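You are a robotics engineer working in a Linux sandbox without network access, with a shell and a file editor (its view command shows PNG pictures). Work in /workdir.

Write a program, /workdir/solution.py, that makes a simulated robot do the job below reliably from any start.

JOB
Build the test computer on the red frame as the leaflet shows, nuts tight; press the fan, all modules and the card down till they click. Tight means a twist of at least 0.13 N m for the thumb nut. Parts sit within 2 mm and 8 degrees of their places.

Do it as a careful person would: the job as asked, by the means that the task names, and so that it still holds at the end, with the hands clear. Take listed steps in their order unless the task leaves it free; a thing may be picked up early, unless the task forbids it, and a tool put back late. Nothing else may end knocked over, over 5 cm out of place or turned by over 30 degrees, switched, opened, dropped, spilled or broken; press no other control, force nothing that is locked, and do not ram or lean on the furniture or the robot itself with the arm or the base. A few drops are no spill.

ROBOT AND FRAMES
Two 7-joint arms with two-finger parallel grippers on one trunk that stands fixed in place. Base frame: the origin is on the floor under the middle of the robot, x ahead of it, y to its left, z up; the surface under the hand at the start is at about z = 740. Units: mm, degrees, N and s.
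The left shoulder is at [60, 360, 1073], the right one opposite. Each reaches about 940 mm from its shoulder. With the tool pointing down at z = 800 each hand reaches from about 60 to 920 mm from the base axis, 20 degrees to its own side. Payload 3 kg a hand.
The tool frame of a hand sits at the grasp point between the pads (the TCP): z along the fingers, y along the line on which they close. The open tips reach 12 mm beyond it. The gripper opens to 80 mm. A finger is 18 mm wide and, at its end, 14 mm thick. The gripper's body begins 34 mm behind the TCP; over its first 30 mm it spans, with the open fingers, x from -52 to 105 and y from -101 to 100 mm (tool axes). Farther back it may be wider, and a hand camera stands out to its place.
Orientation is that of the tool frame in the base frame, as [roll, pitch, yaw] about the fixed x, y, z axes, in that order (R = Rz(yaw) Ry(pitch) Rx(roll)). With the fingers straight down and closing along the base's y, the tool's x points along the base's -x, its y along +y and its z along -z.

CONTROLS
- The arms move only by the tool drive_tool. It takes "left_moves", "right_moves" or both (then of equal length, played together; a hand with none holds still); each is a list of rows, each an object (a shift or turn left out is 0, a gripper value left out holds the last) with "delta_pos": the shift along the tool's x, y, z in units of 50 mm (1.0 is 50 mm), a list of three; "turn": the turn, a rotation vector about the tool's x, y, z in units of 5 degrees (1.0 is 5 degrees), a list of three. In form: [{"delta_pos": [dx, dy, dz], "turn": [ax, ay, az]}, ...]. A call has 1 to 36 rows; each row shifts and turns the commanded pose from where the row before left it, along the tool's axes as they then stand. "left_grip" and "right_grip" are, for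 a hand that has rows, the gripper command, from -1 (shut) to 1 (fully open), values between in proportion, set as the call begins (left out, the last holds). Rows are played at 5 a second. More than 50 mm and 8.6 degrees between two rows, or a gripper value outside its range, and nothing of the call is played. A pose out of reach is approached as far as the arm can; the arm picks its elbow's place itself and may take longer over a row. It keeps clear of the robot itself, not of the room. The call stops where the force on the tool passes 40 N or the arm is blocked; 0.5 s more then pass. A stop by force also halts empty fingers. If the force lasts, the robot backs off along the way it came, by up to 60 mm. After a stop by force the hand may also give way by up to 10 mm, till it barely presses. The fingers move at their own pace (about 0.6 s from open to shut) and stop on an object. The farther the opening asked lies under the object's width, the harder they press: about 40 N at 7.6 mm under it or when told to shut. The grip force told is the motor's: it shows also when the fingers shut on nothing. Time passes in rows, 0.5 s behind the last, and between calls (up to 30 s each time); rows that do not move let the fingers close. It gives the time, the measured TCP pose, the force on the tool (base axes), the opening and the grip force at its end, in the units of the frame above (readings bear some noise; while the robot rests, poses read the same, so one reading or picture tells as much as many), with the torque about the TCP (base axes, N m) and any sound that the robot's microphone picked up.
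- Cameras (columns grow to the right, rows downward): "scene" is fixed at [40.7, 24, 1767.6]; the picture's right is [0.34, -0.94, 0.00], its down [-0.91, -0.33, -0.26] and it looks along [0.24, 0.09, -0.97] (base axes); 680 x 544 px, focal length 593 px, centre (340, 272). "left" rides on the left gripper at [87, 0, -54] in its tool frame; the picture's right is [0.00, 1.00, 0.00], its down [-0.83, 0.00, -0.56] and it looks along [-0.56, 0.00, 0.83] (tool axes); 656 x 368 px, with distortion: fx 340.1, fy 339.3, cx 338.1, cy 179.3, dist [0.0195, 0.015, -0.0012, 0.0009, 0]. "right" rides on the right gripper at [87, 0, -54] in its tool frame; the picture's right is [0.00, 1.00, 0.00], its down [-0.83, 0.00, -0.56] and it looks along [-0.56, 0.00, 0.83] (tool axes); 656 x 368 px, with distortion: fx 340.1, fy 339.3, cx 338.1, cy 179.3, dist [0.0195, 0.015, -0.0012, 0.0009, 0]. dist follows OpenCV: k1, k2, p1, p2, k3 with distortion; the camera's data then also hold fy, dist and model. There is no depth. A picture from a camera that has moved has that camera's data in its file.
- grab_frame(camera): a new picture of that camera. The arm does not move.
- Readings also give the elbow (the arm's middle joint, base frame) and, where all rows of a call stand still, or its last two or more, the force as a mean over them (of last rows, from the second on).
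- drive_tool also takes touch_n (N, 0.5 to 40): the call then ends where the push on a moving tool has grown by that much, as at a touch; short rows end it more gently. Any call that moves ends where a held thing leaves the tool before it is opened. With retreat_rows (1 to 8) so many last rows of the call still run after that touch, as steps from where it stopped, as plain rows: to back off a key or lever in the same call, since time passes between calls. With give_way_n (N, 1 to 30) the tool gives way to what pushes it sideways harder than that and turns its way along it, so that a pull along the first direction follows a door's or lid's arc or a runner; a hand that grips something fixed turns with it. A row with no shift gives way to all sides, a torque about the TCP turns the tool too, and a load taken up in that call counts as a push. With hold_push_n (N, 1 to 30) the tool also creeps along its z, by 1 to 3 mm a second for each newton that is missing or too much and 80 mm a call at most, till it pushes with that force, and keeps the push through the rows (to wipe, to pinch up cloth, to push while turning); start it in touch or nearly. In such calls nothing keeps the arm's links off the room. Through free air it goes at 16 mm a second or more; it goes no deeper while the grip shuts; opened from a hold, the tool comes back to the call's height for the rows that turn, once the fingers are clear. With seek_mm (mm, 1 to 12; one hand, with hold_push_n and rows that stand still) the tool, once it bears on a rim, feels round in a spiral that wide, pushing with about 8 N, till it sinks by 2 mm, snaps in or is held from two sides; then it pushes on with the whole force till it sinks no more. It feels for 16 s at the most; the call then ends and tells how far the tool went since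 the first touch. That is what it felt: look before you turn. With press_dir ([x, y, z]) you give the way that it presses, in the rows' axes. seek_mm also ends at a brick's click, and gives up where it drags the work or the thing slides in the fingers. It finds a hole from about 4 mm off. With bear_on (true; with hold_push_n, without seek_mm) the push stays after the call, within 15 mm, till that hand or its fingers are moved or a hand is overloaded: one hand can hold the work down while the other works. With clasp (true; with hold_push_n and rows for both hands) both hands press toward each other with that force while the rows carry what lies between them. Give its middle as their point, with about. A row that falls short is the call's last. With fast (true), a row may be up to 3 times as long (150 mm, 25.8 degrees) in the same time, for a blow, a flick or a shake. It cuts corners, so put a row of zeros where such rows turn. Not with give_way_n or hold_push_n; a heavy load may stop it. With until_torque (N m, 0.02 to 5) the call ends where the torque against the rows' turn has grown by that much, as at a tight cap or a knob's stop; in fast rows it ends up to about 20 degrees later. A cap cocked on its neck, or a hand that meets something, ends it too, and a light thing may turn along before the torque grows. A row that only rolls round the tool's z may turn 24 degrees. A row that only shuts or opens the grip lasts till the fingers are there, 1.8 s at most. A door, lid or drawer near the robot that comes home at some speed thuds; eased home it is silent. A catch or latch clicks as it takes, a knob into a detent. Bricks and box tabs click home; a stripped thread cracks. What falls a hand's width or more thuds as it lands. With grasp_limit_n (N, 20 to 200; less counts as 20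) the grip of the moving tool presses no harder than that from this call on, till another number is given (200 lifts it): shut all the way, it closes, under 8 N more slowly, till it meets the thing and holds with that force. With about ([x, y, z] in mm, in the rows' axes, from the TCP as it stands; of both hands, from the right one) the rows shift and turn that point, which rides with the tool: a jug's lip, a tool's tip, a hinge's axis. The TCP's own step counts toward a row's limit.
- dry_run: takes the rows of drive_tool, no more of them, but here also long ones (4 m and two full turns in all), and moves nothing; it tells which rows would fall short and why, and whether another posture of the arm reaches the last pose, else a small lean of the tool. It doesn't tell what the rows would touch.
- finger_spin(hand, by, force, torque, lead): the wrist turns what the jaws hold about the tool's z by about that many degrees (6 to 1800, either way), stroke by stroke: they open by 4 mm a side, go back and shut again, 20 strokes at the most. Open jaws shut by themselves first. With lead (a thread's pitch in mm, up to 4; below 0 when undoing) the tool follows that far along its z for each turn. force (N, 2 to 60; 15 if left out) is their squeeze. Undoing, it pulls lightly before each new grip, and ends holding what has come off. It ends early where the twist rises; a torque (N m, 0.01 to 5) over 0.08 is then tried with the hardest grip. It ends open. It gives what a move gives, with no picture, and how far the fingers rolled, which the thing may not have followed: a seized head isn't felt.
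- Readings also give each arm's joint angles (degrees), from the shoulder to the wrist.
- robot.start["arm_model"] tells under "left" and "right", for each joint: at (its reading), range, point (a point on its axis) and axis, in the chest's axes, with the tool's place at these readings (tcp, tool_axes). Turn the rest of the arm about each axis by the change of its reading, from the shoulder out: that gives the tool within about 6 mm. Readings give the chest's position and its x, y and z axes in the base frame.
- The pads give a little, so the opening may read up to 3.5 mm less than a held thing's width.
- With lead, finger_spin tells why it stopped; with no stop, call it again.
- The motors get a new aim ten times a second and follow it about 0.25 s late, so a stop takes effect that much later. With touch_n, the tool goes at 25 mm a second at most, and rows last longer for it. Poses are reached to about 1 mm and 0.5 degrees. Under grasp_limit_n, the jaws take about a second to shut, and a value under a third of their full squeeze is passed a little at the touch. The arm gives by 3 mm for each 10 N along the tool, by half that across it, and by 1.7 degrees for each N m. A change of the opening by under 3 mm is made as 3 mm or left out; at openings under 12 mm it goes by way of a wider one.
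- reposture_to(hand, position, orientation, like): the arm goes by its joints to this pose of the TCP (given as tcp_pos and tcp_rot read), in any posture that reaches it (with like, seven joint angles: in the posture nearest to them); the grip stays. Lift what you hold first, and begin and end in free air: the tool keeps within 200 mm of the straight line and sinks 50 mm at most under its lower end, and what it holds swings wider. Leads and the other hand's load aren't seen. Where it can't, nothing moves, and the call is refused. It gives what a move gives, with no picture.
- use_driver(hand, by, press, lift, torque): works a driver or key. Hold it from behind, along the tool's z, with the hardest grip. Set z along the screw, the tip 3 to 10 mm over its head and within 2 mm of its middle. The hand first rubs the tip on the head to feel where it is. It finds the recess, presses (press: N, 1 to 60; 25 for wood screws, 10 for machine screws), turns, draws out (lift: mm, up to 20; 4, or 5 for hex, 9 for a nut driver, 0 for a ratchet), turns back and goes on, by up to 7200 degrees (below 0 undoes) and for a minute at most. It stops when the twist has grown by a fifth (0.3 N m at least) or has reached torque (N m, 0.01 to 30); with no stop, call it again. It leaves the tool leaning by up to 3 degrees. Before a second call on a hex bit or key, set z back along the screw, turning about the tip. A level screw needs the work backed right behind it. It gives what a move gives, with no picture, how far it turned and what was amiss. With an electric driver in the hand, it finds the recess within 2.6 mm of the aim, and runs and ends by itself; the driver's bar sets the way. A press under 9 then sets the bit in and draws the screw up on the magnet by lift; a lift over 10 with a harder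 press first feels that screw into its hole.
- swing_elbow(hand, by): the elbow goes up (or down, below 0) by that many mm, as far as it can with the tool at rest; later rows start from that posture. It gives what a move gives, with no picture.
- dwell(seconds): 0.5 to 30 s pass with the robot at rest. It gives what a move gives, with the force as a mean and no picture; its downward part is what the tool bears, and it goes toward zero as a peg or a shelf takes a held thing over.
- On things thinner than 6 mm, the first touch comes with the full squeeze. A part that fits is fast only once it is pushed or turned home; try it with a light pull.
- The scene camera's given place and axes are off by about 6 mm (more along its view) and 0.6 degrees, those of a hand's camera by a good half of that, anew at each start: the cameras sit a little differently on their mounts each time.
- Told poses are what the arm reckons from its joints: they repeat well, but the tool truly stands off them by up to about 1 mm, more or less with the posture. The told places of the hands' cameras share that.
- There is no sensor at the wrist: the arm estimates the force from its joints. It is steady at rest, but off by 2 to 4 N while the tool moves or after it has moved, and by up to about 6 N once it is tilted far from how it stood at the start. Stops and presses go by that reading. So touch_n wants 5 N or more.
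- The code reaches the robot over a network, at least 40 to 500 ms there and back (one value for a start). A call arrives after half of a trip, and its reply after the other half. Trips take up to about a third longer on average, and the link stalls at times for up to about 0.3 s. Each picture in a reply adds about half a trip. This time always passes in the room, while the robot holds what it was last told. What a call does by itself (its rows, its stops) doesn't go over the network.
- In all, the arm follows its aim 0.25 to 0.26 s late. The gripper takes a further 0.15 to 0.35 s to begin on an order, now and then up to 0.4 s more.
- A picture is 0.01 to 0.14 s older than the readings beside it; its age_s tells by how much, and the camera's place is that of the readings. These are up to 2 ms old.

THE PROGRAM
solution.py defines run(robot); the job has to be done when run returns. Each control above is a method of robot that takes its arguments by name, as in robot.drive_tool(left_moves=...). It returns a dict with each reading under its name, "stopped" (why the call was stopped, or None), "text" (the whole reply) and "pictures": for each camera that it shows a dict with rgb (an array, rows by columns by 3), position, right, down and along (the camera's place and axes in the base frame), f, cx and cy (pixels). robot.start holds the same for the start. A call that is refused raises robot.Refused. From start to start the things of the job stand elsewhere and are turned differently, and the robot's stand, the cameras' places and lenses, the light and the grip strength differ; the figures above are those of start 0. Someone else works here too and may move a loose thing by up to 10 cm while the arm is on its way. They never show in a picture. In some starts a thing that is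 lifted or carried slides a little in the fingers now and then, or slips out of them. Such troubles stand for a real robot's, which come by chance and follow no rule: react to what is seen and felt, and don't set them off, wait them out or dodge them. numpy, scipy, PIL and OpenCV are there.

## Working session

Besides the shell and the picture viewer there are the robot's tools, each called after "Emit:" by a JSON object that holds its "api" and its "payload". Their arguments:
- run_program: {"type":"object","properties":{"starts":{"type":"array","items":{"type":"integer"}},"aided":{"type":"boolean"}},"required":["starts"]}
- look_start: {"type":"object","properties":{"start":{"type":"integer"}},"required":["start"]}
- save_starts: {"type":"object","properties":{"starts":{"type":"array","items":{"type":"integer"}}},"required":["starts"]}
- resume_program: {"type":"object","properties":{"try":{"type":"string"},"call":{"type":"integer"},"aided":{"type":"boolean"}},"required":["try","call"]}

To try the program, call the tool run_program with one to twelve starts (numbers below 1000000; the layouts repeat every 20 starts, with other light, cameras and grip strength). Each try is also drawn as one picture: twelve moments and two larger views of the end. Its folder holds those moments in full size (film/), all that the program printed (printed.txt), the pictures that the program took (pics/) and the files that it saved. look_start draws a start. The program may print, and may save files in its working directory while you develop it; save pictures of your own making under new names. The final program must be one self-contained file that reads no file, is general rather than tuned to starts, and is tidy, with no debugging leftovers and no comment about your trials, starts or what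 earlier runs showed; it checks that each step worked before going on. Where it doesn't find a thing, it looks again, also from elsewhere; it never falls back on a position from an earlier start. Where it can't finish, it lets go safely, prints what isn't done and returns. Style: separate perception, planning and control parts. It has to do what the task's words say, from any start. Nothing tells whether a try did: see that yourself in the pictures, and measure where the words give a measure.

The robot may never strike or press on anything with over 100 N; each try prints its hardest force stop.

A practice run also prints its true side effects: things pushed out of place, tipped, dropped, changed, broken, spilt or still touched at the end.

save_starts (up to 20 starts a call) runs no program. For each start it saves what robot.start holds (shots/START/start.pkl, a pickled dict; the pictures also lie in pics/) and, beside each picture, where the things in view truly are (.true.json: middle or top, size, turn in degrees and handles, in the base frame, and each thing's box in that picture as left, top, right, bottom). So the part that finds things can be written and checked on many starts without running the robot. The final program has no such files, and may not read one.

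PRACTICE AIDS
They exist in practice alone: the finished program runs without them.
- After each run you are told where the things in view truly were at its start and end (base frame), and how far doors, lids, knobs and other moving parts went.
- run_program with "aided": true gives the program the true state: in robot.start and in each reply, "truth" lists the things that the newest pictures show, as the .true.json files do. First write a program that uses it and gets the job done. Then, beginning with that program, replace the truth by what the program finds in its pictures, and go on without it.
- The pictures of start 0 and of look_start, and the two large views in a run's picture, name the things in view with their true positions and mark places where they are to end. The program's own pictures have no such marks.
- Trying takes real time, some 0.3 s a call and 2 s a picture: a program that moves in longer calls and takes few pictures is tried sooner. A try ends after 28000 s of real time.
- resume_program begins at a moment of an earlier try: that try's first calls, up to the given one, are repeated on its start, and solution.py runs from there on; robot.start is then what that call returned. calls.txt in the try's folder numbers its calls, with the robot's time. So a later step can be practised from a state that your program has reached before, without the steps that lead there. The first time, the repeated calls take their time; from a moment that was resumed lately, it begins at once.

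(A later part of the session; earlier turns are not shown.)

```bash
cd /workdir; cat src/80_job.py; cat dev/hooks.py
```

```text
# ----------------------------------------------------------------------------
# The job
# ----------------------------------------------------------------------------

class Builder:
    def __init__(self, robot):
        readings = dict(robot.start)
        self.arms = [Arm(robot, side, readings) for side in ("right", "left")]
        self.scene = Scene()
        navigator = Navigator(self.scene, self.arms)
        self.pilot, self.planner = Pilot(navigator), Planner(navigator)
        self.surveyor, self.handler = Surveyor(self.pilot), Handler(self.pilot, self.planner)
        self.fitter = Fitter(self.handler, self.surveyor)

    def build(self):
        steps = list(STEPS)
        try:
            self.surveyor.survey()
            while steps:
                self.do(steps[0])
                steps.pop(0)
        except Trouble as trouble:
            print(f"Stopped: {trouble}. Not put in: {', '.join(step.kind.name for step in steps)}.")
        self.finish()

    def do(self, step):
        """Goes on with a step, whatever happens on the way, till its part is in or the tries are used up."""
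        self.planner.failed, cause = [], None
        for attempt in range(14):
            try:
                self.recover(cause)
                cause = None
                if self.advance(step, attempt):
                    return
            except Trouble as trouble:
                cause = trouble
        raise cause or Trouble(f"the {step.kind.name} could not be brought to its seat")

    def advance(self, step, attempt):
        """Takes the next actions toward a step, and tells whether they finished it."""
        if self.fitter.placed is None:
            arm = next((arm for arm in self.arms if arm.held), None) or self.fetch(step, attempt)
            if arm is None:
                return False
            if arm.held.kind is not step.kind or not self.fitter.put(arm, step):
                if not self.handler.examine(arm):
                    self.handler.put_back(arm)
                    self.surveyor.find_computer()
                return False
        self.fitter.secure(step)
        return True

    def fetch(self, step, attempt):
        """Takes a part for a step, and returns the arm that holds it ready, or None if it had to be set down first.

        A part that the other hand could only take far off its middle is stood in its holder, to be taken anew.
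        """
        part, plan = self.choose(step, attempt)
        if step.kind is BOARDS and plan.rest is None:
            self.fitter.preview(plan.arm, plan.grip, step)
        if not self.handler.take(part, plan):
            return None
        if plan.rest is not None:
            self.handler.set_down(plan.arm, plan.rest)
            return None
        if plan.meeting is not None:
            self.handler.hand_over(plan.arm, plan.meeting, plan.second)
            if plan.second.grip.pinch.cost <= 3:
                return plan.second.arm
            self.handler.put_back(plan.second.arm)
            return None
        return plan.arm

    def choose(self, step, attempt):
        """The part to take next, and the plan for it; a caught one goes first, before it works its way farther in."""
        for part in self.scene.caught:
            plan = self.planner.drawing_out(part) if attempt < 3 or part.kind is step.kind else Plan(np.inf)
            if plan.arm:
                return part, plan
        part, plan = self.best_option(step)
        if plan is None or part.score < SURE:
            self.surveyor.search(step.kind, 30 * (attempt % 4))
            part, plan = self.best_option(step)
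        if plan is None:
            raise Trouble(f"no {step.kind.name} is in sight and within reach")
        return part, plan

    def best_option(self, step):
        seat, best = self.scene.seat(step)[:3, 3], (np.inf, None, None)
        parts = [part for part in self.scene.loose if part.kind is step.kind]
        for part in sorted(parts, key=lambda part: (-self.scene.in_the_way(part), part.tilt > 20,
                                                    np.linalg.norm(part.middle - seat))):
            plan = self.planner.plan(part, step)
            cost = plan.cost + 20 * (part.score < SURE) - 50 * self.scene.in_the_way(part)
            best = min(best, (cost, part, plan), key=lambda entry: entry[0])
            if best[0] < 4:
                break
        return best[1:]

    def recover(self, trouble):
        """Looks again at what a trouble has put in doubt."""
        for arm in self.arms:
            if trouble and arm.held:
                self.handler.watch(arm)
        if isinstance(trouble, Astray):
            self.surveyor.find_computer()
        if isinstance(trouble, Lost):
            self.surveyor.retrace(trouble)

    def finish(self):
        """Puts back what is still held, and takes the hands away."""
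        for arm in self.arms:
            try:
                if self.fitter.placed is not None and arm is self.fitter.arm:
                    self.fitter.release(arm)
                elif arm.held:
                    self.handler.put_back(arm)
                self.pilot.park(arm)
            except Trouble as trouble:
                print(f"The {arm.side} hand is not clear: {trouble}.")


def run(robot):
    Builder(robot).build()
# ---- dev hooks (not in the final program) ----
import pickle,time,traceback,os
from PIL import Image
LOG=open('log.txt','w');G=dict(calls=0,n=0,t0=time.time(),depth=0)
np.set_printoptions(precision=1,suppress=True,linewidth=200)
def log(*a): print('%4d %4.0f'%(G['calls'],G['R']['clock']),' '*G['depth'],*a,file=LOG,flush=True)
NAMES={'nylon spacer':SPACERS,'thumb nut':NUTS,'blue main board':BOARDS,'processor':PROCESSORS,'alloy heat sink':SINKS,'test drive':DRIVES,'clock cell':CELLS,'cooler fan':FANS,'green memory module':MEMORIES,'power module':POWERS,'network card':CARDS}
def truth(part):
    t=[x for x in G['R'].get('truth') or [] if NAMES.get(x['name']) is getattr(part,'kind',0)]
    if not t: return ''
    t=min(t,key=lambda x:np.linalg.norm(np.array(x['centre'])-part.middle));return 'TRUE%s t%s y%s'%(np.array(t['centre'])-part.middle,t['tilt'],t['yaw'])
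def draw(shot,bodies,others=(),zoom=(480,320),pad=25):
    T=[Trace(shot,b,list(others)+list(bodies)+shot.riders) for b in bodies]
    px=np.concatenate([shot.project(apply(t.body.pose,t.local)) for t in T])
    if len(px): lo=np.maximum(px.min(0)-pad,0).astype(int);hi=np.minimum(px.max(0)+pad,shot.size).astype(int)
    else: lo,hi=np.zeros(2,int),shot.size
    zoom=min(zoom[0]/(hi-lo)[0],zoom[1]/(hi-lo)[1])
    im=(np.clip(shot.raw*shot.lens.balance,0,1)**0.75*255).astype('uint8')[lo[1]:hi[1],lo[0]:hi[0]]
    im=cv2.resize(im,None,fx=zoom,fy=zoom,interpolation=cv2.INTER_CUBIC)
    for t in T:
        if not len(t.local): continue
        t.search(2);e=t.errors()[0];p=(shot.project(apply(t.body.pose,t.local))-lo+0.5)*zoom-0.5
        for q,ee,w,wo in zip(p,e,t.weight,t.worth):
            cv2.circle(im,(int(round(q[0])),int(round(q[1]))),1,(0,255,0) if abs(ee)<1 and w>0.3*wo else (255,0,255),-1 if wo>0.5 else 1)
    return im
def show(tag,shot,bodies,others=(),**k):
    Image.fromarray(draw(shot,bodies,others,**k)).save('d%04d_%s.jpg'%(G['calls'],tag.replace(' ','')),quality=88)
def nm(b): return b.kind.name.split()[-1] if hasattr(b,'kind') else 'frame'
class Count:
    def __init__(s,r,start): s.r=r;s.start=start;s.Refused=r.Refused
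    def __getattr__(s,n):
        def f(**k):
            G['calls']+=1
            try: r=getattr(s.r,n)(**k)
            except s.r.Refused as e: log('REFUSED',n,str(e)[:150],np.array(G['R'].get(k.get('hand','right')+'_joint angles')).round(),np.array(k.get('like',[])).round(),np.array(k.get('position',[])).round());raise
            ex=[l for l in r['text'].split('\n') if not l.startswith(('clock','left_','right_','chest','left joints','right joints','truth','stops so far')) and 'by as much as was asked' not in l and n!='grab_frame']
            G['R'].update(r)
            if ex: log('!',n,[l[:130] for l in ex])
            return r
        return f
def around_(owner,name):
    def deco(h):
        f=owner[name] if isinstance(owner,dict) else getattr(owner,name)
        static=not isinstance(owner,dict) and isinstance(owner.__dict__[name],staticmethod)
        w=lambda *a,**k:h(f,*a,**k)
        if isinstance(owner,dict): owner[name]=w
        else: setattr(owner,name,staticmethod(w) if static else w)
    return deco
GL=globals()
@around_(GL,'calibrate')
def _(f,lens,shots,level):
    r=f(lens,shots,level);log('calib %.2f %.2f'%r,difference(lens.offset,np.eye(4)),level.pose[:3,3],'%.2f'%bearing(level.pose[:3,0]),len(shots));return r
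@around_(GL,'take_stock')
def _(f,shots,scene,held,wanted=None):
    dump('stock%04d'%G['calls'],(shots,scene,held));old=list(scene.loose);f(shots,scene,held,wanted)
    log('stock -',[nm(p) for p in old if p not in scene.loose],'+',' '.join('%s(%d,%d t%d s%d)'%(nm(p),*p.middle[:2],p.tilt,p.score*100) for p in scene.loose if p not in old),'n',len(scene.loose)+len(scene.built)+len(held))
@around_(GL,'relocate')
def _(f,part,shot,scene,anew=True):
    if DUMP: dump('reloc%04d'%G['calls'],(part,shot,scene,anew))
    p=part.pose;r=f(part,shot,scene,anew);log('reloc' if part.pose is not p else 'reloc HIDDEN',nm(part),'%.2f'%seen_in(shot,part,scene.bodies),difference(part.pose,p),'t%d'%part.tilt,truth(part));show('r_'+nm(part),shot,[part],scene.bodies);return r
@around_(GL,'refit_held')
def _(f,held,shot):
    if DUMP: dump('held%04d'%G['calls'],(held,shot))
    p=held.pose;r=f(held,shot);h=shot;log('held %.2f'%seen_in(h,held,[]),difference(held.pose,p),held.pose[:3,3],'ends %s'%ends_show(held,h) if edge_on(held) else '',[t['tilt'] for t in G['R'].get('truth') or [] if 'cell' in t['name']] if held.kind is CELLS else '');show('h_'+nm(held),h,[held]);return r
@around_(GL,'seek_held')
def _(f,held,shot,gain):
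    if DUMP: dump('seek%04d'%G['calls'],(held,shot))
    p=held.pose;f(held,shot,gain);log('SEEK %.2f'%seen_in(shot,held,[]),gain,difference(held.pose,p))
    if gain==0: show('x_'+nm(held),shot,[held],pad=60)
@around_(Handler,'examine')
def _(f,s,arm):
    log('EXAMINE firm',arm.firm);r=f(s,arm);log('examined',r,arm.firm,arm.examined);return r
@around_(GL,'refit_base')
def _(f,base,shots,scene):
    if DUMP: dump('base%04d'%G['calls'],(base,shots,scene))
    p=base.pose;r=f(base,shots,scene);d=difference(base.pose,p);log('base',nm(base),'%.2f'%seen_in(shots[-1],base,scene.bodies),d[[0,1,2,5]],'total',difference(scene.frame.pose,scene.mat.pose)[[0,1,2,5]]);show('b_'+nm(base),shots[-1],[base],scene.bodies,zoom=(800,450));return r
@around_(GL,'seated')
def _(f,part,shot,scene,tips=()):
    if DUMP: dump('seat%04d'%G['calls'],(part,shot,scene))
    r=f(part,shot,scene,tips);p=Part(part.kind,(r or part).pose);o=[b for b in scene.bodies if b is not part];s=fit(p,[shot],np.array([0.8,0.8,2.5,2,2,2]),o,(6,4,2));log('sits',r is not None,'%.2f'%s,p.middle-part.middle,'t%.1f'%p.tilt,truth(part));show('s_'+nm(p),shot,[p],o);return r
@around_(Handler,'take')
def _(f,s,part,plan):
    t=part.pose@plan.grip.pose;log('take',nm(part),part.middle,'t%d'%part.tilt,plan.arm.side,'cost %.1f lean %d open %d'%(plan.cost,lean_of(t),plan.opening),'rest'*(plan.rest is not None),'handover'*(plan.meeting is not None));return f(s,part,plan)
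@around_(Handler,'close_on')
def _(f,s,arm,part,grip):
    try: return f(s,arm,part,grip)
    finally: log('closed gap',G.get('shut'),difference(arm.pose,part.pose@grip.pose)[:3],'F',arm.reading('force'))
def off(s,arm,step,p):
    q=p@arm.held.pose;m=step.kind.shape.bounds.mean(0)*(1,1,0);d=min((difference(q@shift(*m),s.scene.seat(step)@a@shift(*m)) for a in step.kind.alike),key=lambda d:np.linalg.norm(d[3:]))
    return '(%.1f %.1f|%.1f %.1f %.2f)'%tuple(d[[0,1,3,4,5]])
def state(arm):
    s,step=G['b'].fitter,G['step']
    return ('left %.1f '%s.left_to_go(arm,step)+off(s,arm,step,arm.pose) if arm.held else str(difference(arm.pose,G.get('goal',np.eye(4)))))+' F%s gap %.1f'%(arm.reading('force'),arm.gap)
for n_ in ('touch_down','bear'):
    @around_(Arm,n_)
    def _(f,arm,*a,n_=n_):
        c=G['calls'];b=state(arm);f(arm,*a)
        if G['calls']>c: log(n_,G['calls']-c,*([b.split('F')[0],'->'] if n_=='touch_down' else []),state(arm))
@around_(Fitter,'push_home')
def _(f,arm,kind,seat,plumb,forces):
    c=G['calls'];f(arm,kind,seat,plumb,forces);log('PUSH',kind.name[:4],'grip' if arm.held else 'tips',forces,'clicked' if arm.clicked else 'no',G['calls']-c,state(arm))
@around_(Fitter,'entered')
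def _(f,s,arm,step,goal):
    r=f(s,arm,step,goal)
    if G.get('seek'): log('after seek',r,state(arm))
    G['seek']=False;return r
@around_(Arm,'drive')
def _(f,arm,rows,gap=None,**k):
    r=f(arm,rows,gap,**k);G['seek']='seek_mm' in k
    if 'until_torque' in k: log('stroke',r,state(arm),arm.reading('ft_torque').tolist())
    return r
@around_(Arm,'set_gap')
def _(f,arm,gap):
    f(arm,gap)
    if gap==0: G['shut']=arm.gap
@around_(Planner,'pressing')
def _(f,s,arm,part):
    G['goal']=f(s,arm,part);return G['goal']
@around_(Fitter,'screw')
def _(f,s,arm,step):
    if SCREW: return f(s,arm,step)
    return True
@around_(Fitter,'secure')
def _(f,s,step):
    p=s.placed;f(s,step)
    if step.fastening: seated(p,s.arm.look(),s.scene)
    if not SCREW and step.kind is NUTS: p.pose=raised(s.scene.seat(step),4.4)
@around_(Builder,'advance')
def _(f,s,step,attempt):
    try: return f(s,step,attempt)
    except Trouble as t: log('TROUBLE',type(t).__name__,t);raise
@around_(Builder,'recover')
def _(f,s,t):
    try: return f(s,t)
    except Trouble as t: log('TROUBLE in recovery',t);raise
class P(pickle.Pickler):
    def persistent_id(s,o):
        if isinstance(o,(Kind,Shape,Pinch)):
            return IDS.get(id(o))
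    def reducer_override(s,o):
        if isinstance(o,Shot):
            d=dict(o.__dict__);d['raw']=(d['raw']*255+.5).astype('uint8') if d['raw'].dtype!=np.uint8 else d['raw'];return (dict,(dict(d,_cls='Shot'),))
        if isinstance(o,(Body,Lens,Scene,Shape)): return (dict,(dict(o.__dict__,_cls=type(o).__name__),))
        return NotImplemented
OBJ={k:v for k,v in GL.items() if isinstance(v,(Kind,Shape))};IDS={id(v):k for k,v in OBJ.items()}
def dump(name,o):
    import gzip
    with gzip.open(name+'.pk','wb',1) as f: P(f).dump(o)
def load(path):
    import gzip
    u=pickle.Unpickler.__new__(type('U',(pickle.Unpickler,),{'persistent_load':lambda s,k:OBJ[k]}));u.__init__(gzip.open(path));memo={}
    def fix(o):
        if id(o) in memo: return memo[id(o)][0]
        if isinstance(o,dict) and '_cls' in o:
            n=object.__new__(GL[o['_cls']]);memo[id(o)]=n,o;n.__dict__.update({k:fix(v) for k,v in o.items() if k!='_cls'})
            if isinstance(n,Shot): n.raw=n.raw.astype(np.float32)/255
            return n
        return type(o)(map(fix,o)) if isinstance(o,(list,tuple)) else o
    return fix(u.load())
@around_(Builder,'do')
def _(f,s,step):
    i=STEPS.index(step);G['step']=step
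    if i<G.get('first',0) or i>LAST or i in SKIP: return
    for p in s.scene.loose: p.shots=[]
    dump('state%02d'%i,(i,G['calls'],s.scene,[(a.lens,a.mount,a.parked) for a in s.arms],[G['R'][k] for k in KEEP]))
    log('=== step',i,step.kind.name,'real %d'%(time.time()-G['t0']));G['depth']=1
    try: return f(s,step)
    finally: G['depth']=0
KEEP=['arm_model']
@around_(Surveyor,'survey')
def _(f,s):
    if not RESUME: return f(s)
    G['first'],G['calls'],sc,A,_=load(RESUME);s.scene.__dict__.update(sc.__dict__)
    for a,(l,m,p) in zip(s.arms,A): a.lens,a.mount,a.parked=l,m,p
def run(robot):
    st=dict(robot.start)
    if RESUME:
        st=pickle.load(open(os.path.dirname(RESUME)+'/start.pkl','rb'));pics=st['pictures'];st.update(robot.start);st['pictures']=pics
    pickle.dump(st,open('start.pkl','wb'));G['R']=dict(st)
    try:
        b=Builder(Count(robot,st));G['b']=b;b.build();log('END real %d'%(time.time()-G['t0']))
    except Exception: log(traceback.format_exc());raise
```

```bash
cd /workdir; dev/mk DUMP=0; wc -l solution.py
```

```text
3118 solution.py
```

Emit:
{"api": "run_program", "payload": {"starts": [408,410,412,413,414,416,418,419,402,405,404,415], "aided": false}}

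```text
start 408: the program ran to its end; ended at 1608 s after 766 calls; force stops 3, the hardest at 40 N; side effects: none; picture: runs/055_start408/film.png
truly, at the start (base frame, mm): nylon spacer middle [280.0, 4.0, 746.0], turned -22.0 degrees; nylon spacer middle [361.0, -29.0, 754.0], turned 167.0 degrees; nylon spacer middle [395.0, 209.0, 754.0], turned -156.0 degrees; nylon spacer middle [287.0, 247.0, 754.0], turned 68.0 degrees; blue main board middle [513.0, 275.0, 770.0], turned 176.0 degrees; processor middle [341.0, 310.0, 757.0], turned -85.0 degrees; alloy heat sink middle [346.0, 222.0, 763.0], turned -93.0 degrees; test drive middle [516.0, -282.0, 783.0], turned -90.0 degrees; clock cell middle [466.0, -325.0, 758.0], turned 0.0 degrees; thumb nut middle [354.0, 21.0, 755.0], turned -157.0 degrees; thumb nut middle [273.0, 67.0, 749.0], turned 94.0 degrees; thumb nut middle [289.0, -348.0, 755.0], turned -16.0 degrees; thumb nut middle [465.0, -371.0, 749.0], turned 7.0 degrees; cooler fan middle [371.0, -316.0, 755.0], turned -86.0 degrees; green memory module middle [511.0, -180.0, 764.0], turned 0.0 degrees; green memory module middle [511.0, -226.0, 764.0], turned 0.0 degrees
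truly, at the end (base frame, mm): nylon spacer middle [555.0, 106.0, 764.0], turned -148.0 degrees; nylon spacer middle [400.0, 106.0, 764.0], turned 64.0 degrees; blue main board middle [477.0, 28.0, 785.0], turned -90.0 degrees; alloy heat sink middle [471.0, 38.0, 794.0], turned -89.0 degrees; test drive middle [477.0, -102.0, 793.0], turned -90.0 degrees; clock cell middle [433.0, 53.0, 781.0], turned -88.0 degrees; thumb nut middle [555.0, 106.0, 779.0], turned -141.0 degrees; thumb nut middle [399.0, -50.0, 779.0], turned -99.0 degrees; thumb nut middle [555.0, -50.0, 779.0], turned -34.0 degrees; thumb nut middle [399.0, 106.0, 779.0], turned -6.0 degrees; cooler fan middle [471.0, 38.0, 810.0], turned -90.0 degrees; green memory module middle [521.0, 28.0, 789.0], turned -90.0 degrees; green memory module middle [541.0, 27.0, 789.0], turned -90.0 degrees; power module middle [435.0, -24.0, 793.0], turned -90.0 degrees; network card middle [405.0, 43.0, 799.0], turned -90.0 degrees; yellow duster middle [485.0, -564.0, 761.0], its own corners [[539.0, -507.0, 741.0], [583.0, -593.0, 743.0], [454.0, -532.0, 790.0], [433.0, -489.0, 741.0]], 20% lying open

start 410: the program ran to its end; ended at 1613 s after 690 calls; force stops 1, the hardest at 40 N; side effects: none; picture: runs/055_start410/film.png
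truly, at the start (base frame, mm): nylon spacer middle [360.0, -84.0, 754.0], turned 140.0 degrees; nylon spacer middle [274.0, -83.0, 746.0], turned 43.0 degrees; nylon spacer middle [298.0, -21.0, 754.0], turned -115.0 degrees; nylon spacer middle [270.0, 111.0, 746.0], turned 19.0 degrees; blue main board middle [498.0, 304.0, 770.0], turned 93.0 degrees; processor middle [341.0, 310.0, 757.0], turned -85.0 degrees; alloy heat sink middle [346.0, 222.0, 763.0], turned -93.0 degrees; test drive middle [516.0, -282.0, 783.0], turned -90.0 degrees; clock cell middle [466.0, -325.0, 758.0], turned 0.0 degrees; thumb nut middle [274.0, -135.0, 747.0], turned 92.0 degrees; thumb nut middle [291.0, 257.0, 755.0], turned 77.0 degrees; thumb nut middle [368.0, -215.0, 755.0], turned -74.0 degrees; thumb nut middle [328.0, 93.0, 755.0], turned 59.0 degrees; cooler fan middle [337.0, -365.0, 753.0], turned -15.0 degrees; green memory module middle [511.0, -180.0, 764.0], turned 0.0 degrees; green memory module middle [511.0, -226.0, 764.0], turned 0.0 degrees
truly, at the end (base frame, mm): nylon spacer middle [397.0, -52.0, 764.0], turned -157.0 degrees; nylon spacer middle [553.0, -51.0, 764.0], turned 24.0 degrees; blue main board middle [475.0, 26.0, 785.0], turned -90.0 degrees; alloy heat sink middle [469.0, 36.0, 794.0], turned -90.0 degrees; test drive middle [516.0, -282.0, 783.0], turned -90.0 degrees; clock cell middle [430.0, 51.0, 781.0], turned -89.0 degrees; thumb nut middle [397.0, -52.0, 779.0], turned 78.0 degrees; thumb nut middle [396.0, 104.0, 779.0], turned 77.0 degrees; thumb nut middle [553.0, -51.0, 779.0], turned -124.0 degrees; thumb nut middle [552.0, 105.0, 779.0], turned 80.0 degrees; cooler fan middle [469.0, 36.0, 810.0], turned 0.0 degrees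; green memory module middle [519.0, 26.0, 788.0], turned -90.0 degrees; green memory module middle [580.0, 33.0, 757.0], turned -89.0 degrees; power module middle [323.0, -238.0, 768.0], turned -90.0 degrees; network card middle [543.0, -350.0, 749.0], turned -6.0 degrees; yellow duster middle [485.0, -564.0, 762.0], its own corners [[538.0, -508.0, 741.0], [583.0, -594.0, 743.0], [453.0, -532.0, 792.0], [433.0, -489.0, 741.0]], 20% lying open
Stopped: no memory module is in sight and within reach. Not put in: memory module, drive, card, power module.

start 412: the program ran to its end; ended at 1597 s after 797 calls; force stops 1, the hardest at 40 N; side effects: none; picture: runs/055_start412/film.png
truly, at the start (base frame, mm): nylon spacer middle [303.0, -155.0, 754.0], turned -7.0 degrees; nylon spacer middle [542.0, 28.0, 754.0], turned 2.0 degrees; nylon spacer middle [222.0, 173.0, 746.0], turned 175.0 degrees; nylon spacer middle [434.0, 96.0, 754.0], turned 31.0 degrees; blue main board middle [487.0, 246.0, 770.0], turned 2.0 degrees; processor middle [291.0, 260.0, 757.0], turned -85.0 degrees; alloy heat sink middle [310.0, 188.0, 763.0], turned -7.0 degrees; test drive middle [466.0, -332.0, 783.0], turned -90.0 degrees; clock cell middle [416.0, -375.0, 758.0], turned 0.0 degrees; thumb nut middle [288.0, -189.0, 755.0], turned -163.0 degrees; thumb nut middle [366.0, -290.0, 755.0], turned -178.0 degrees; thumb nut middle [305.0, 86.0, 755.0], turned 148.0 degrees; thumb nut middle [340.0, -202.0, 755.0], turned 116.0 degrees; cooler fan middle [349.0, -349.0, 755.0], turned 169.0 degrees; green memory module middle [461.0, -230.0, 764.0], turned 0.0 degrees; green memory module middle [461.0, -276.0, 764.0], turned 0.0 degrees
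truly, at the end (base frame, mm): nylon spacer middle [347.0, -101.0, 764.0], turned 22.0 degrees; blue main board middle [425.0, -22.0, 785.0], turned -89.0 degrees; alloy heat sink middle [419.0, -13.0, 794.0], turned -89.0 degrees; test drive middle [427.0, -152.0, 793.0], turned -89.0 degrees; clock cell middle [381.0, 2.0, 782.0], turned -90.0 degrees; thumb nut middle [346.0, 55.0, 779.0], turned 174.0 degrees; thumb nut middle [348.0, -101.0, 779.0], turned -167.0 degrees; thumb nut middle [504.0, -99.0, 779.0], turned 128.0 degrees; cooler fan middle [419.0, -13.0, 810.0], turned -179.0 degrees; green memory module middle [469.0, -22.0, 789.0], turned -89.0 degrees; green memory module middle [489.0, -21.0, 788.0], turned -89.0 degrees; power module middle [384.0, -74.0, 793.0], turned -89.0 degrees; network card middle [353.0, -8.0, 799.0], turned -89.0 degrees; yellow duster middle [435.0, -614.0, 762.0], its own corners [[488.0, -558.0, 741.0], [533.0, -644.0, 743.0], [403.0, -582.0, 792.0], [383.0, -539.0, 741.0]], 20% lying open; lens brush middle [611.0, -535.0, 783.0], turned -90.0 degrees; bottle cap middle [611.0, -605.0, 755.0], turned -90.0 degrees

start 413: the program ran to its end; ended at 1640 s after 798 calls; force stops 0; side effects: none; picture: runs/055_start413/film.png
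truly, at the start (base frame, mm): nylon spacer middle [299.0, -31.0, 754.0], turned -9.0 degrees; nylon spacer middle [544.0, 193.0, 754.0], turned -14.0 degrees; nylon spacer middle [361.0, 21.0, 754.0], turned 123.0 degrees; nylon spacer middle [394.0, 96.0, 754.0], turned -96.0 degrees; blue main board middle [453.0, 340.0, 763.0], turned 84.0 degrees; processor middle [341.0, 260.0, 757.0], turned -85.0 degrees; alloy heat sink middle [306.0, 191.0, 763.0], turned 14.0 degrees; test drive middle [516.0, -332.0, 783.0], turned -90.0 degrees; clock cell middle [466.0, -375.0, 758.0], turned 0.0 degrees; thumb nut middle [291.0, 253.0, 755.0], turned 53.0 degrees; thumb nut middle [293.0, -92.0, 755.0], turned -136.0 degrees; thumb nut middle [421.0, -229.0, 755.0], turned -174.0 degrees; thumb nut middle [339.0, 93.0, 755.0], turned 129.0 degrees; cooler fan middle [404.0, -387.0, 755.0], turned -86.0 degrees; green memory module middle [511.0, -230.0, 764.0], turned 0.0 degrees; green memory module middle [511.0, -276.0, 764.0], turned 0.0 degrees
truly, at the end (base frame, mm): nylon spacer middle [398.0, -103.0, 764.0], turned -87.0 degrees; blue main board middle [475.0, -24.0, 785.0], turned -89.0 degrees; alloy heat sink middle [469.0, -15.0, 794.0], turned 90.0 degrees; test drive middle [476.0, -154.0, 793.0], turned -90.0 degrees; clock cell middle [430.0, 0.0, 781.0], turned -87.0 degrees; thumb nut middle [397.0, -103.0, 779.0], turned 30.0 degrees; thumb nut middle [396.0, 53.0, 779.0], turned -178.0 degrees; thumb nut middle [553.0, -101.0, 779.0], turned 135.0 degrees; thumb nut middle [552.0, 55.0, 779.0], turned 127.0 degrees; cooler fan middle [469.0, -15.0, 810.0], turned -90.0 degrees; green memory module middle [519.0, -23.0, 789.0], turned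 -89.0 degrees; green memory module middle [539.0, -23.0, 789.0], turned -89.0 degrees; power module middle [433.0, -77.0, 793.0], turned -89.0 degrees; network card middle [403.0, -10.0, 799.0], turned -90.0 degrees; yellow duster middle [485.0, -614.0, 762.0], its own corners [[538.0, -558.0, 741.0], [583.0, -644.0, 743.0], [453.0, -582.0, 792.0], [433.0, -539.0, 741.0]], 20% lying open; lens brush middle [661.0, -535.0, 783.0], turned -90.0 degrees

start 414: the program ran to its end; ended at 767 s after 369 calls; force stops 0; side effects: none; picture: runs/055_start414/film.png
truly, at the start (base frame, mm): nylon spacer middle [354.0, 19.0, 754.0], turned -148.0 degrees; nylon spacer middle [611.0, 75.0, 746.0], turned -175.0 degrees; nylon spacer middle [357.0, -136.0, 754.0], turned -179.0 degrees; nylon spacer middle [350.0, 86.0, 754.0], turned -84.0 degrees; blue main board middle [515.0, 339.0, 770.0], turned 2.0 degrees; processor middle [341.0, 410.0, 757.0], turned -85.0 degrees; alloy heat sink middle [346.0, 322.0, 763.0], turned -93.0 degrees; test drive middle [516.0, -182.0, 783.0], turned -90.0 degrees; clock cell middle [466.0, -225.0, 758.0], turned 0.0 degrees; thumb nut middle [273.0, 37.0, 749.0], turned 92.0 degrees; thumb nut middle [271.0, 179.0, 749.0], turned 94.0 degrees; thumb nut middle [272.0, -262.0, 747.0], turned 81.0 degrees; thumb nut middle [331.0, 224.0, 755.0], turned -83.0 degrees; cooler fan middle [371.0, -216.0, 755.0], turned -86.0 degrees; green memory module middle [511.0, -80.0, 764.0], turned 0.0 degrees; green memory module middle [511.0, -126.0, 764.0], turned 0.0 degrees
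truly, at the end (base frame, mm): nylon spacer middle [554.0, 49.0, 764.0], turned -136.0 degrees; nylon spacer middle [636.0, -2.0, 746.0], turned -175.0 degrees; nylon spacer middle [398.0, 206.0, 764.0], turned -178.0 degrees; nylon spacer middle [555.0, 206.0, 764.0], turned -91.0 degrees; blue main board middle [515.0, 339.0, 770.0], turned 2.0 degrees; processor middle [341.0, 410.0, 757.0], turned -85.0 degrees; alloy heat sink middle [346.0, 322.0, 763.0], turned -93.0 degrees; test drive middle [516.0, -182.0, 783.0], turned -90.0 degrees; clock cell middle [466.0, -225.0, 758.0], turned 0.0 degrees; thumb nut middle [273.0, 37.0, 749.0], turned 92.0 degrees; thumb nut middle [271.0, 179.0, 749.0], turned 94.0 degrees; thumb nut middle [272.0, -262.0, 747.0], turned 81.0 degrees; thumb nut middle [331.0, 224.0, 755.0], turned -83.0 degrees; cooler fan middle [371.0, -216.0, 755.0], turned -86.0 degrees; green memory module middle [511.0, -80.0, 764.0], turned 0.0 degrees; green memory module middle [511.0, -126.0, 764.0], turned 0.0 degrees
Stopped: the spacer is not where it was seen. Not put in: spacer, board, thumb nut, thumb nut, thumb nut, thumb nut, processor, clock cell, heat sink, fan, memory module, memory module, drive, card, power module.

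start 416: the program ran to its end; ended at 467 s after 189 calls; force stops 0; side effects: none; picture: runs/055_start416/film.png
truly, at the start (base frame, mm): nylon spacer middle [521.0, 289.0, 754.0], turned 115.0 degrees; nylon spacer middle [226.0, 272.0, 746.0], turned 18.0 degrees; nylon spacer middle [325.0, -50.0, 754.0], turned -125.0 degrees; nylon spacer middle [504.0, 256.0, 754.0], turned 105.0 degrees; blue main board middle [485.0, 402.0, 770.0], turned -4.0 degrees; processor middle [291.0, 410.0, 757.0], turned -85.0 degrees; alloy heat sink middle [296.0, 322.0, 763.0], turned -93.0 degrees; test drive middle [466.0, -182.0, 783.0], turned -90.0 degrees; clock cell middle [416.0, -225.0, 758.0], turned 0.0 degrees; thumb nut middle [223.0, 222.0, 749.0], turned 81.0 degrees; thumb nut middle [221.0, 153.0, 747.0], turned 174.0 degrees; thumb nut middle [286.0, 169.0, 755.0], turned 118.0 degrees; thumb nut middle [215.0, -173.0, 749.0], turned 107.0 degrees; cooler fan middle [337.0, -248.0, 755.0], turned 113.0 degrees; green memory module middle [461.0, -80.0, 764.0], turned 0.0 degrees; green memory module middle [461.0, -126.0, 764.0], turned 0.0 degrees
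truly, at the end (base frame, mm): nylon spacer middle [348.0, 206.0, 764.0], turned 105.0 degrees; nylon spacer middle [226.0, 272.0, 746.0], turned 18.0 degrees; nylon spacer middle [504.0, 205.0, 764.0], turned 88.0 degrees; blue main board middle [485.0, 402.0, 770.0], turned -4.0 degrees; processor middle [291.0, 410.0, 757.0], turned -85.0 degrees; alloy heat sink middle [268.0, 250.0, 763.0], turned -95.0 degrees; test drive middle [466.0, -182.0, 783.0], turned -90.0 degrees; thumb nut middle [223.0, 222.0, 749.0], turned 81.0 degrees; thumb nut middle [221.0, 153.0, 747.0], turned 174.0 degrees; thumb nut middle [286.0, 169.0, 755.0], turned 118.0 degrees; thumb nut middle [215.0, -173.0, 749.0], turned 107.0 degrees; cooler fan middle [337.0, -248.0, 755.0], turned 113.0 degrees; green memory module middle [461.0, -80.0, 764.0], turned 0.0 degrees; green memory module middle [461.0, -126.0, 764.0], turned 0.0 degrees; power module middle [273.0, -138.0, 768.0], turned -90.0 degrees; yellow duster middle [435.0, -464.0, 762.0], its own corners [[488.0, -408.0, 741.0], [533.0, -494.0, 743.0], [403.0, -432.0, 792.0], [383.0, -389.0, 741.0]], 20% lying open
Stopped: no spacer is in sight and within reach. Not put in: spacer, board, thumb nut, thumb nut, thumb nut, thumb nut, processor, clock cell, heat sink, fan, memory module, memory module, drive, card, power module.

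start 418: the program ran to its end; ended at 1497 s after 620 calls; force stops 0; side effects: none; picture: runs/055_start418/film.png
truly, at the start (base frame, mm): nylon spacer middle [420.0, 109.0, 754.0], turned -70.0 degrees; nylon spacer middle [485.0, 250.0, 754.0], turned -156.0 degrees; nylon spacer middle [552.0, 262.0, 754.0], turned 166.0 degrees; nylon spacer middle [374.0, 3.0, 746.0], turned 167.0 degrees; blue main board middle [606.0, 418.0, 772.0], turned 98.0 degrees; processor middle [441.0, 410.0, 757.0], turned -85.0 degrees; alloy heat sink middle [396.0, 332.0, 763.0], turned -162.0 degrees; test drive middle [616.0, -182.0, 783.0], turned -90.0 degrees; clock cell middle [566.0, -225.0, 758.0], turned 0.0 degrees; thumb nut middle [439.0, -80.0, 755.0], turned -131.0 degrees; thumb nut middle [494.0, -51.0, 755.0], turned -67.0 degrees; thumb nut middle [405.0, -208.0, 755.0], turned -98.0 degrees; thumb nut middle [371.0, -52.0, 747.0], turned -131.0 degrees; cooler fan middle [469.0, -240.0, 755.0], turned 26.0 degrees; green memory module middle [611.0, -80.0, 764.0], turned 0.0 degrees; green memory module middle [611.0, -126.0, 764.0], turned 0.0 degrees
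truly, at the end (base frame, mm): nylon spacer middle [650.0, 50.0, 764.0], turned -65.0 degrees; nylon spacer middle [495.0, 207.0, 764.0], turned -167.0 degrees; nylon spacer middle [651.0, 207.0, 764.0], turned 174.0 degrees; nylon spacer middle [495.0, 51.0, 764.0], turned 179.0 degrees; blue main board middle [572.0, 129.0, 785.0], turned -90.0 degrees; alloy heat sink middle [566.0, 139.0, 794.0], turned -90.0 degrees; test drive middle [616.0, -182.0, 783.0], turned -90.0 degrees; clock cell middle [528.0, 154.0, 781.0], turned -90.0 degrees; thumb nut middle [651.0, 51.0, 779.0], turned -149.0 degrees; thumb nut middle [651.0, 207.0, 779.0], turned -99.0 degrees; thumb nut middle [495.0, 51.0, 779.0], turned -108.0 degrees; thumb nut middle [495.0, 207.0, 779.0], turned -154.0 degrees; cooler fan middle [566.0, 139.0, 810.0], turned 0.0 degrees; green memory module middle [613.0, -47.0, 751.0], turned -7.0 degrees; green memory module middle [616.0, 129.0, 788.0], turned -90.0 degrees; power module middle [423.0, -138.0, 768.0], turned -90.0 degrees
Stopped: no memory module is in sight and within reach. Not put in: memory module, drive, card, power module.

start 419: the program ran to its end; ended at 1799 s after 843 calls; force stops 1, the hardest at 40 N; side effects: none; picture: runs/055_start419/film.png
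truly, at the start (base frame, mm): nylon spacer middle [337.0, -48.0, 754.0], turned -41.0 degrees; nylon spacer middle [397.0, 311.0, 746.0], turned -15.0 degrees; nylon spacer middle [275.0, -21.0, 746.0], turned -126.0 degrees; nylon spacer middle [409.0, -224.0, 754.0], turned 170.0 degrees; blue main board middle [499.0, 202.0, 770.0], turned -90.0 degrees; processor middle [341.0, 260.0, 757.0], turned -85.0 degrees; alloy heat sink middle [317.0, 183.0, 763.0], turned 148.0 degrees; test drive middle [516.0, -332.0, 783.0], turned -90.0 degrees; clock cell middle [466.0, -375.0, 758.0], turned 0.0 degrees; thumb nut middle [271.0, 53.0, 747.0], turned -8.0 degrees; thumb nut middle [321.0, 82.0, 755.0], turned -123.0 degrees; thumb nut middle [317.0, -10.0, 755.0], turned 86.0 degrees; thumb nut middle [353.0, -13.0, 755.0], turned -6.0 degrees; cooler fan middle [375.0, -408.0, 754.0], turned 174.0 degrees; green memory module middle [511.0, -230.0, 764.0], turned 0.0 degrees; green memory module middle [511.0, -276.0, 764.0], turned 0.0 degrees
truly, at the end (base frame, mm): nylon spacer middle [552.0, 59.0, 764.0], turned -42.0 degrees; nylon spacer middle [395.0, 56.0, 764.0], turned -18.0 degrees; blue main board middle [475.0, -20.0, 785.0], turned -89.0 degrees; alloy heat sink middle [468.0, -11.0, 794.0], turned 91.0 degrees; test drive middle [478.0, -150.0, 793.0], turned -89.0 degrees; clock cell middle [431.0, 4.0, 781.0], turned -87.0 degrees; thumb nut middle [398.0, -99.0, 779.0], turned -25.0 degrees; thumb nut middle [396.0, 57.0, 779.0], turned -150.0 degrees; thumb nut middle [554.0, -97.0, 779.0], turned 78.0 degrees; thumb nut middle [552.0, 59.0, 779.0], turned 39.0 degrees; cooler fan middle [468.0, -11.0, 810.0], turned -179.0 degrees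; green memory module middle [519.0, -19.0, 789.0], turned -89.0 degrees; green memory module middle [539.0, -19.0, 790.0], turned -89.0 degrees; power module middle [434.0, -73.0, 793.0], turned -89.0 degrees; network card middle [403.0, -7.0, 799.0], turned -89.0 degrees; yellow duster middle [485.0, -614.0, 762.0], its own corners [[538.0, -558.0, 741.0], [583.0, -644.0, 743.0], [453.0, -582.0, 792.0], [433.0, -539.0, 741.0]], 20% lying open

start 402: the program ran to its end; ended at 1731 s after 764 calls; force stops 1, the hardest at 40 N; side effects: none; picture: runs/055_start402/film.png
truly, at the start (base frame, mm): nylon spacer middle [394.0, 205.0, 754.0], turned 81.0 degrees; nylon spacer middle [294.0, -103.0, 754.0], turned -37.0 degrees; nylon spacer middle [295.0, 268.0, 754.0], turned 69.0 degrees; nylon spacer middle [610.0, -4.0, 746.0], turned -109.0 degrees; blue main board middle [588.0, 384.0, 766.0], turned 0.0 degrees; processor middle [341.0, 360.0, 757.0], turned -85.0 degrees; alloy heat sink middle [346.0, 272.0, 763.0], turned -93.0 degrees; test drive middle [516.0, -232.0, 783.0], turned -90.0 degrees; clock cell middle [466.0, -275.0, 758.0], turned 0.0 degrees; thumb nut middle [272.0, -160.0, 749.0], turned -91.0 degrees; thumb nut middle [354.0, 181.0, 755.0], turned -28.0 degrees; thumb nut middle [471.0, -313.0, 747.0], turned 83.0 degrees; thumb nut middle [328.0, 26.0, 755.0], turned 53.0 degrees; cooler fan middle [400.0, -279.0, 755.0], turned 19.0 degrees; green memory module middle [511.0, -130.0, 764.0], turned 0.0 degrees; green memory module middle [511.0, -176.0, 764.0], turned 0.0 degrees
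truly, at the end (base frame, mm): nylon spacer middle [397.0, -2.0, 764.0], turned 76.0 degrees; nylon spacer middle [553.0, -1.0, 764.0], turned -123.0 degrees; blue main board middle [474.0, 76.0, 785.0], turned -89.0 degrees; alloy heat sink middle [469.0, 87.0, 794.0], turned -89.0 degrees; test drive middle [476.0, -53.0, 793.0], turned -90.0 degrees; clock cell middle [430.0, 101.0, 781.0], turned -91.0 degrees; thumb nut middle [397.0, -2.0, 779.0], turned 10.0 degrees; thumb nut middle [396.0, 154.0, 779.0], turned 75.0 degrees; thumb nut middle [553.0, -1.0, 779.0], turned 6.0 degrees; cooler fan middle [469.0, 87.0, 810.0], turned 1.0 degrees; green memory module middle [518.0, 77.0, 789.0], turned -89.0 degrees; green memory module middle [538.0, 77.0, 788.0], turned -89.0 degrees; power module middle [433.0, 24.0, 793.0], turned -89.0 degrees; network card middle [402.0, 91.0, 799.0], turned -90.0 degrees; yellow duster middle [485.0, -514.0, 762.0], its own corners [[538.0, -458.0, 741.0], [583.0, -544.0, 743.0], [453.0, -482.0, 792.0], [433.0, -439.0, 741.0]], 20% lying open; tube cap middle [661.0, -578.0, 747.0], turned -90.0 degrees

start 405: the program ran to its end; ended at 1551 s after 810 calls; force stops 1, the hardest at 40 N; side effects: none; picture: runs/055_start405/film.png
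truly, at the start (base frame, mm): nylon spacer middle [399.0, 122.0, 754.0], turned -44.0 degrees; nylon spacer middle [338.0, 243.0, 754.0], turned 6.0 degrees; nylon spacer middle [353.0, 191.0, 754.0], turned -54.0 degrees; nylon spacer middle [339.0, -88.0, 754.0], turned 141.0 degrees; blue main board middle [483.0, 388.0, 772.0], turned -14.0 degrees; processor middle [391.0, 410.0, 758.0], turned -85.0 degrees; alloy heat sink middle [324.0, 81.0, 762.0], turned 28.0 degrees; test drive middle [566.0, -182.0, 783.0], turned -90.0 degrees; clock cell middle [516.0, -225.0, 758.0], turned 0.0 degrees; thumb nut middle [352.0, -212.0, 755.0], turned 94.0 degrees; thumb nut middle [398.0, -26.0, 755.0], turned 109.0 degrees; thumb nut middle [486.0, -161.0, 755.0], turned 164.0 degrees; thumb nut middle [323.0, -245.0, 749.0], turned -94.0 degrees; cooler fan middle [406.0, -214.0, 755.0], turned 97.0 degrees; green memory module middle [561.0, -80.0, 764.0], turned 0.0 degrees; green memory module middle [561.0, -126.0, 764.0], turned 0.0 degrees
truly, at the end (base frame, mm): nylon spacer middle [446.0, 208.0, 764.0], turned -2.0 degrees; blue main board middle [524.0, 131.0, 785.0], turned -89.0 degrees; thumb nut middle [446.0, 208.0, 779.0], turned 70.0 degrees; thumb nut middle [447.0, 52.0, 779.0], turned -10.0 degrees; power module middle [483.0, 78.0, 793.0], turned -89.0 degrees; network card middle [452.0, 145.0, 799.0], turned -89.0 degrees; yellow duster middle [535.0, -464.0, 762.0], its own corners [[588.0, -408.0, 741.0], [633.0, -494.0, 743.0], [503.0, -432.0, 792.0], [483.0, -389.0, 741.0]], 20% lying open

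start 404: the program ran to its end; ended at 1520 s after 716 calls; force stops 0; side effects: none; picture: runs/055_start404/film.png
truly, at the start (base frame, mm): nylon spacer middle [447.0, 410.0, 754.0], turned 28.0 degrees; nylon spacer middle [459.0, 128.0, 754.0], turned -168.0 degrees; nylon spacer middle [430.0, 157.0, 754.0], turned -119.0 degrees; nylon spacer middle [693.0, 283.0, 754.0], turned -137.0 degrees; blue main board middle [696.0, 480.0, 765.0], turned 89.0 degrees; processor middle [441.0, 460.0, 757.0], turned -85.0 degrees; alloy heat sink middle [375.0, 374.0, 762.0], turned -23.0 degrees; test drive middle [616.0, -132.0, 783.0], turned -90.0 degrees; clock cell middle [566.0, -175.0, 758.0], turned 0.0 degrees; thumb nut middle [583.0, 382.0, 757.0], turned 26.0 degrees; thumb nut middle [448.0, 37.0, 755.0], turned 167.0 degrees; thumb nut middle [708.0, 55.0, 747.0], turned -75.0 degrees; thumb nut middle [373.0, 90.0, 747.0], turned 67.0 degrees; cooler fan middle [512.0, -214.0, 753.0], turned 14.0 degrees; green memory module middle [611.0, -30.0, 764.0], turned 0.0 degrees; green memory module middle [611.0, -76.0, 764.0], turned 0.0 degrees
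truly, at the end (base frame, mm): nylon spacer middle [496.0, 257.0, 764.0], turned -124.0 degrees; nylon spacer middle [652.0, 257.0, 764.0], turned -139.0 degrees; blue main board middle [573.0, 179.0, 785.0], turned -90.0 degrees; alloy heat sink middle [567.0, 189.0, 794.0], turned -90.0 degrees; test drive middle [574.0, 49.0, 793.0], turned -90.0 degrees; thumb nut middle [496.0, 100.0, 779.0], turned 154.0 degrees; thumb nut middle [651.0, 257.0, 779.0], turned -54.0 degrees; thumb nut middle [495.0, 256.0, 779.0], turned 55.0 degrees; cooler fan middle [567.0, 189.0, 810.0], turned 0.0 degrees; green memory module middle [617.0, 179.0, 789.0], turned -90.0 degrees; green memory module middle [637.0, 179.0, 790.0], turned -90.0 degrees; power module middle [531.0, 126.0, 793.0], turned -90.0 degrees; network card middle [501.0, 194.0, 799.0], turned -90.0 degrees; yellow duster middle [585.0, -414.0, 762.0], its own corners [[638.0, -359.0, 741.0], [683.0, -444.0, 743.0], [553.0, -382.0, 792.0], [533.0, -339.0, 741.0]], 20% lying open

start 415: the program ran to its end; ended at 1829 s after 744 calls; force stops 1, the hardest at 40 N; side effects: none; picture: runs/055_start415/film.png
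truly, at the start (base frame, mm): nylon spacer middle [251.0, 31.0, 754.0], turned -163.0 degrees; nylon spacer middle [573.0, 131.0, 746.0], turned 30.0 degrees; nylon spacer middle [311.0, 101.0, 754.0], turned -114.0 degrees; nylon spacer middle [242.0, 392.0, 754.0], turned 137.0 degrees; blue main board middle [501.0, 437.0, 769.0], turned -170.0 degrees; processor middle [291.0, 410.0, 757.0], turned -85.0 degrees; alloy heat sink middle [281.0, 305.0, 763.0], turned -102.0 degrees; test drive middle [466.0, -182.0, 783.0], turned -90.0 degrees; clock cell middle [416.0, -225.0, 758.0], turned 0.0 degrees; thumb nut middle [217.0, -171.0, 747.0], turned 105.0 degrees; thumb nut middle [392.0, -156.0, 755.0], turned -88.0 degrees; thumb nut middle [222.0, -240.0, 747.0], turned -111.0 degrees; thumb nut middle [245.0, -70.0, 755.0], turned 146.0 degrees; cooler fan middle [333.0, -214.0, 755.0], turned 61.0 degrees; green memory module middle [461.0, -80.0, 764.0], turned 0.0 degrees; green memory module middle [461.0, -126.0, 764.0], turned 0.0 degrees
truly, at the end (base frame, mm): nylon spacer middle [344.0, 205.0, 764.0], turned -172.0 degrees; nylon spacer middle [500.0, 206.0, 764.0], turned 45.0 degrees; blue main board middle [423.0, 127.0, 785.0], turned -89.0 degrees; alloy heat sink middle [417.0, 136.0, 794.0], turned 90.0 degrees; test drive middle [466.0, -182.0, 783.0], turned -90.0 degrees; clock cell middle [379.0, 152.0, 781.0], turned -89.0 degrees; thumb nut middle [346.0, 48.0, 779.0], turned 84.0 degrees; thumb nut middle [502.0, 50.0, 779.0], turned -93.0 degrees; thumb nut middle [345.0, 204.0, 779.0], turned -124.0 degrees; thumb nut middle [501.0, 206.0, 779.0], turned 162.0 degrees; cooler fan middle [417.0, 136.0, 810.0], turned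 90.0 degrees; green memory module middle [467.0, 127.0, 789.0], turned -89.0 degrees; green memory module middle [483.0, -66.0, 763.0], turned -8.0 degrees; power module middle [273.0, -138.0, 768.0], turned -90.0 degrees; network card middle [338.0, -125.0, 774.0], turned -90.0 degrees; yellow duster middle [435.0, -464.0, 762.0], its own corners [[488.0, -408.0, 741.0], [533.0, -494.0, 743.0], [403.0, -432.0, 792.0], [383.0, -389.0, 741.0]], 20% lying open
Stopped: no memory module is in sight and within reach. Not put in: memory module, drive, card, power module.
```

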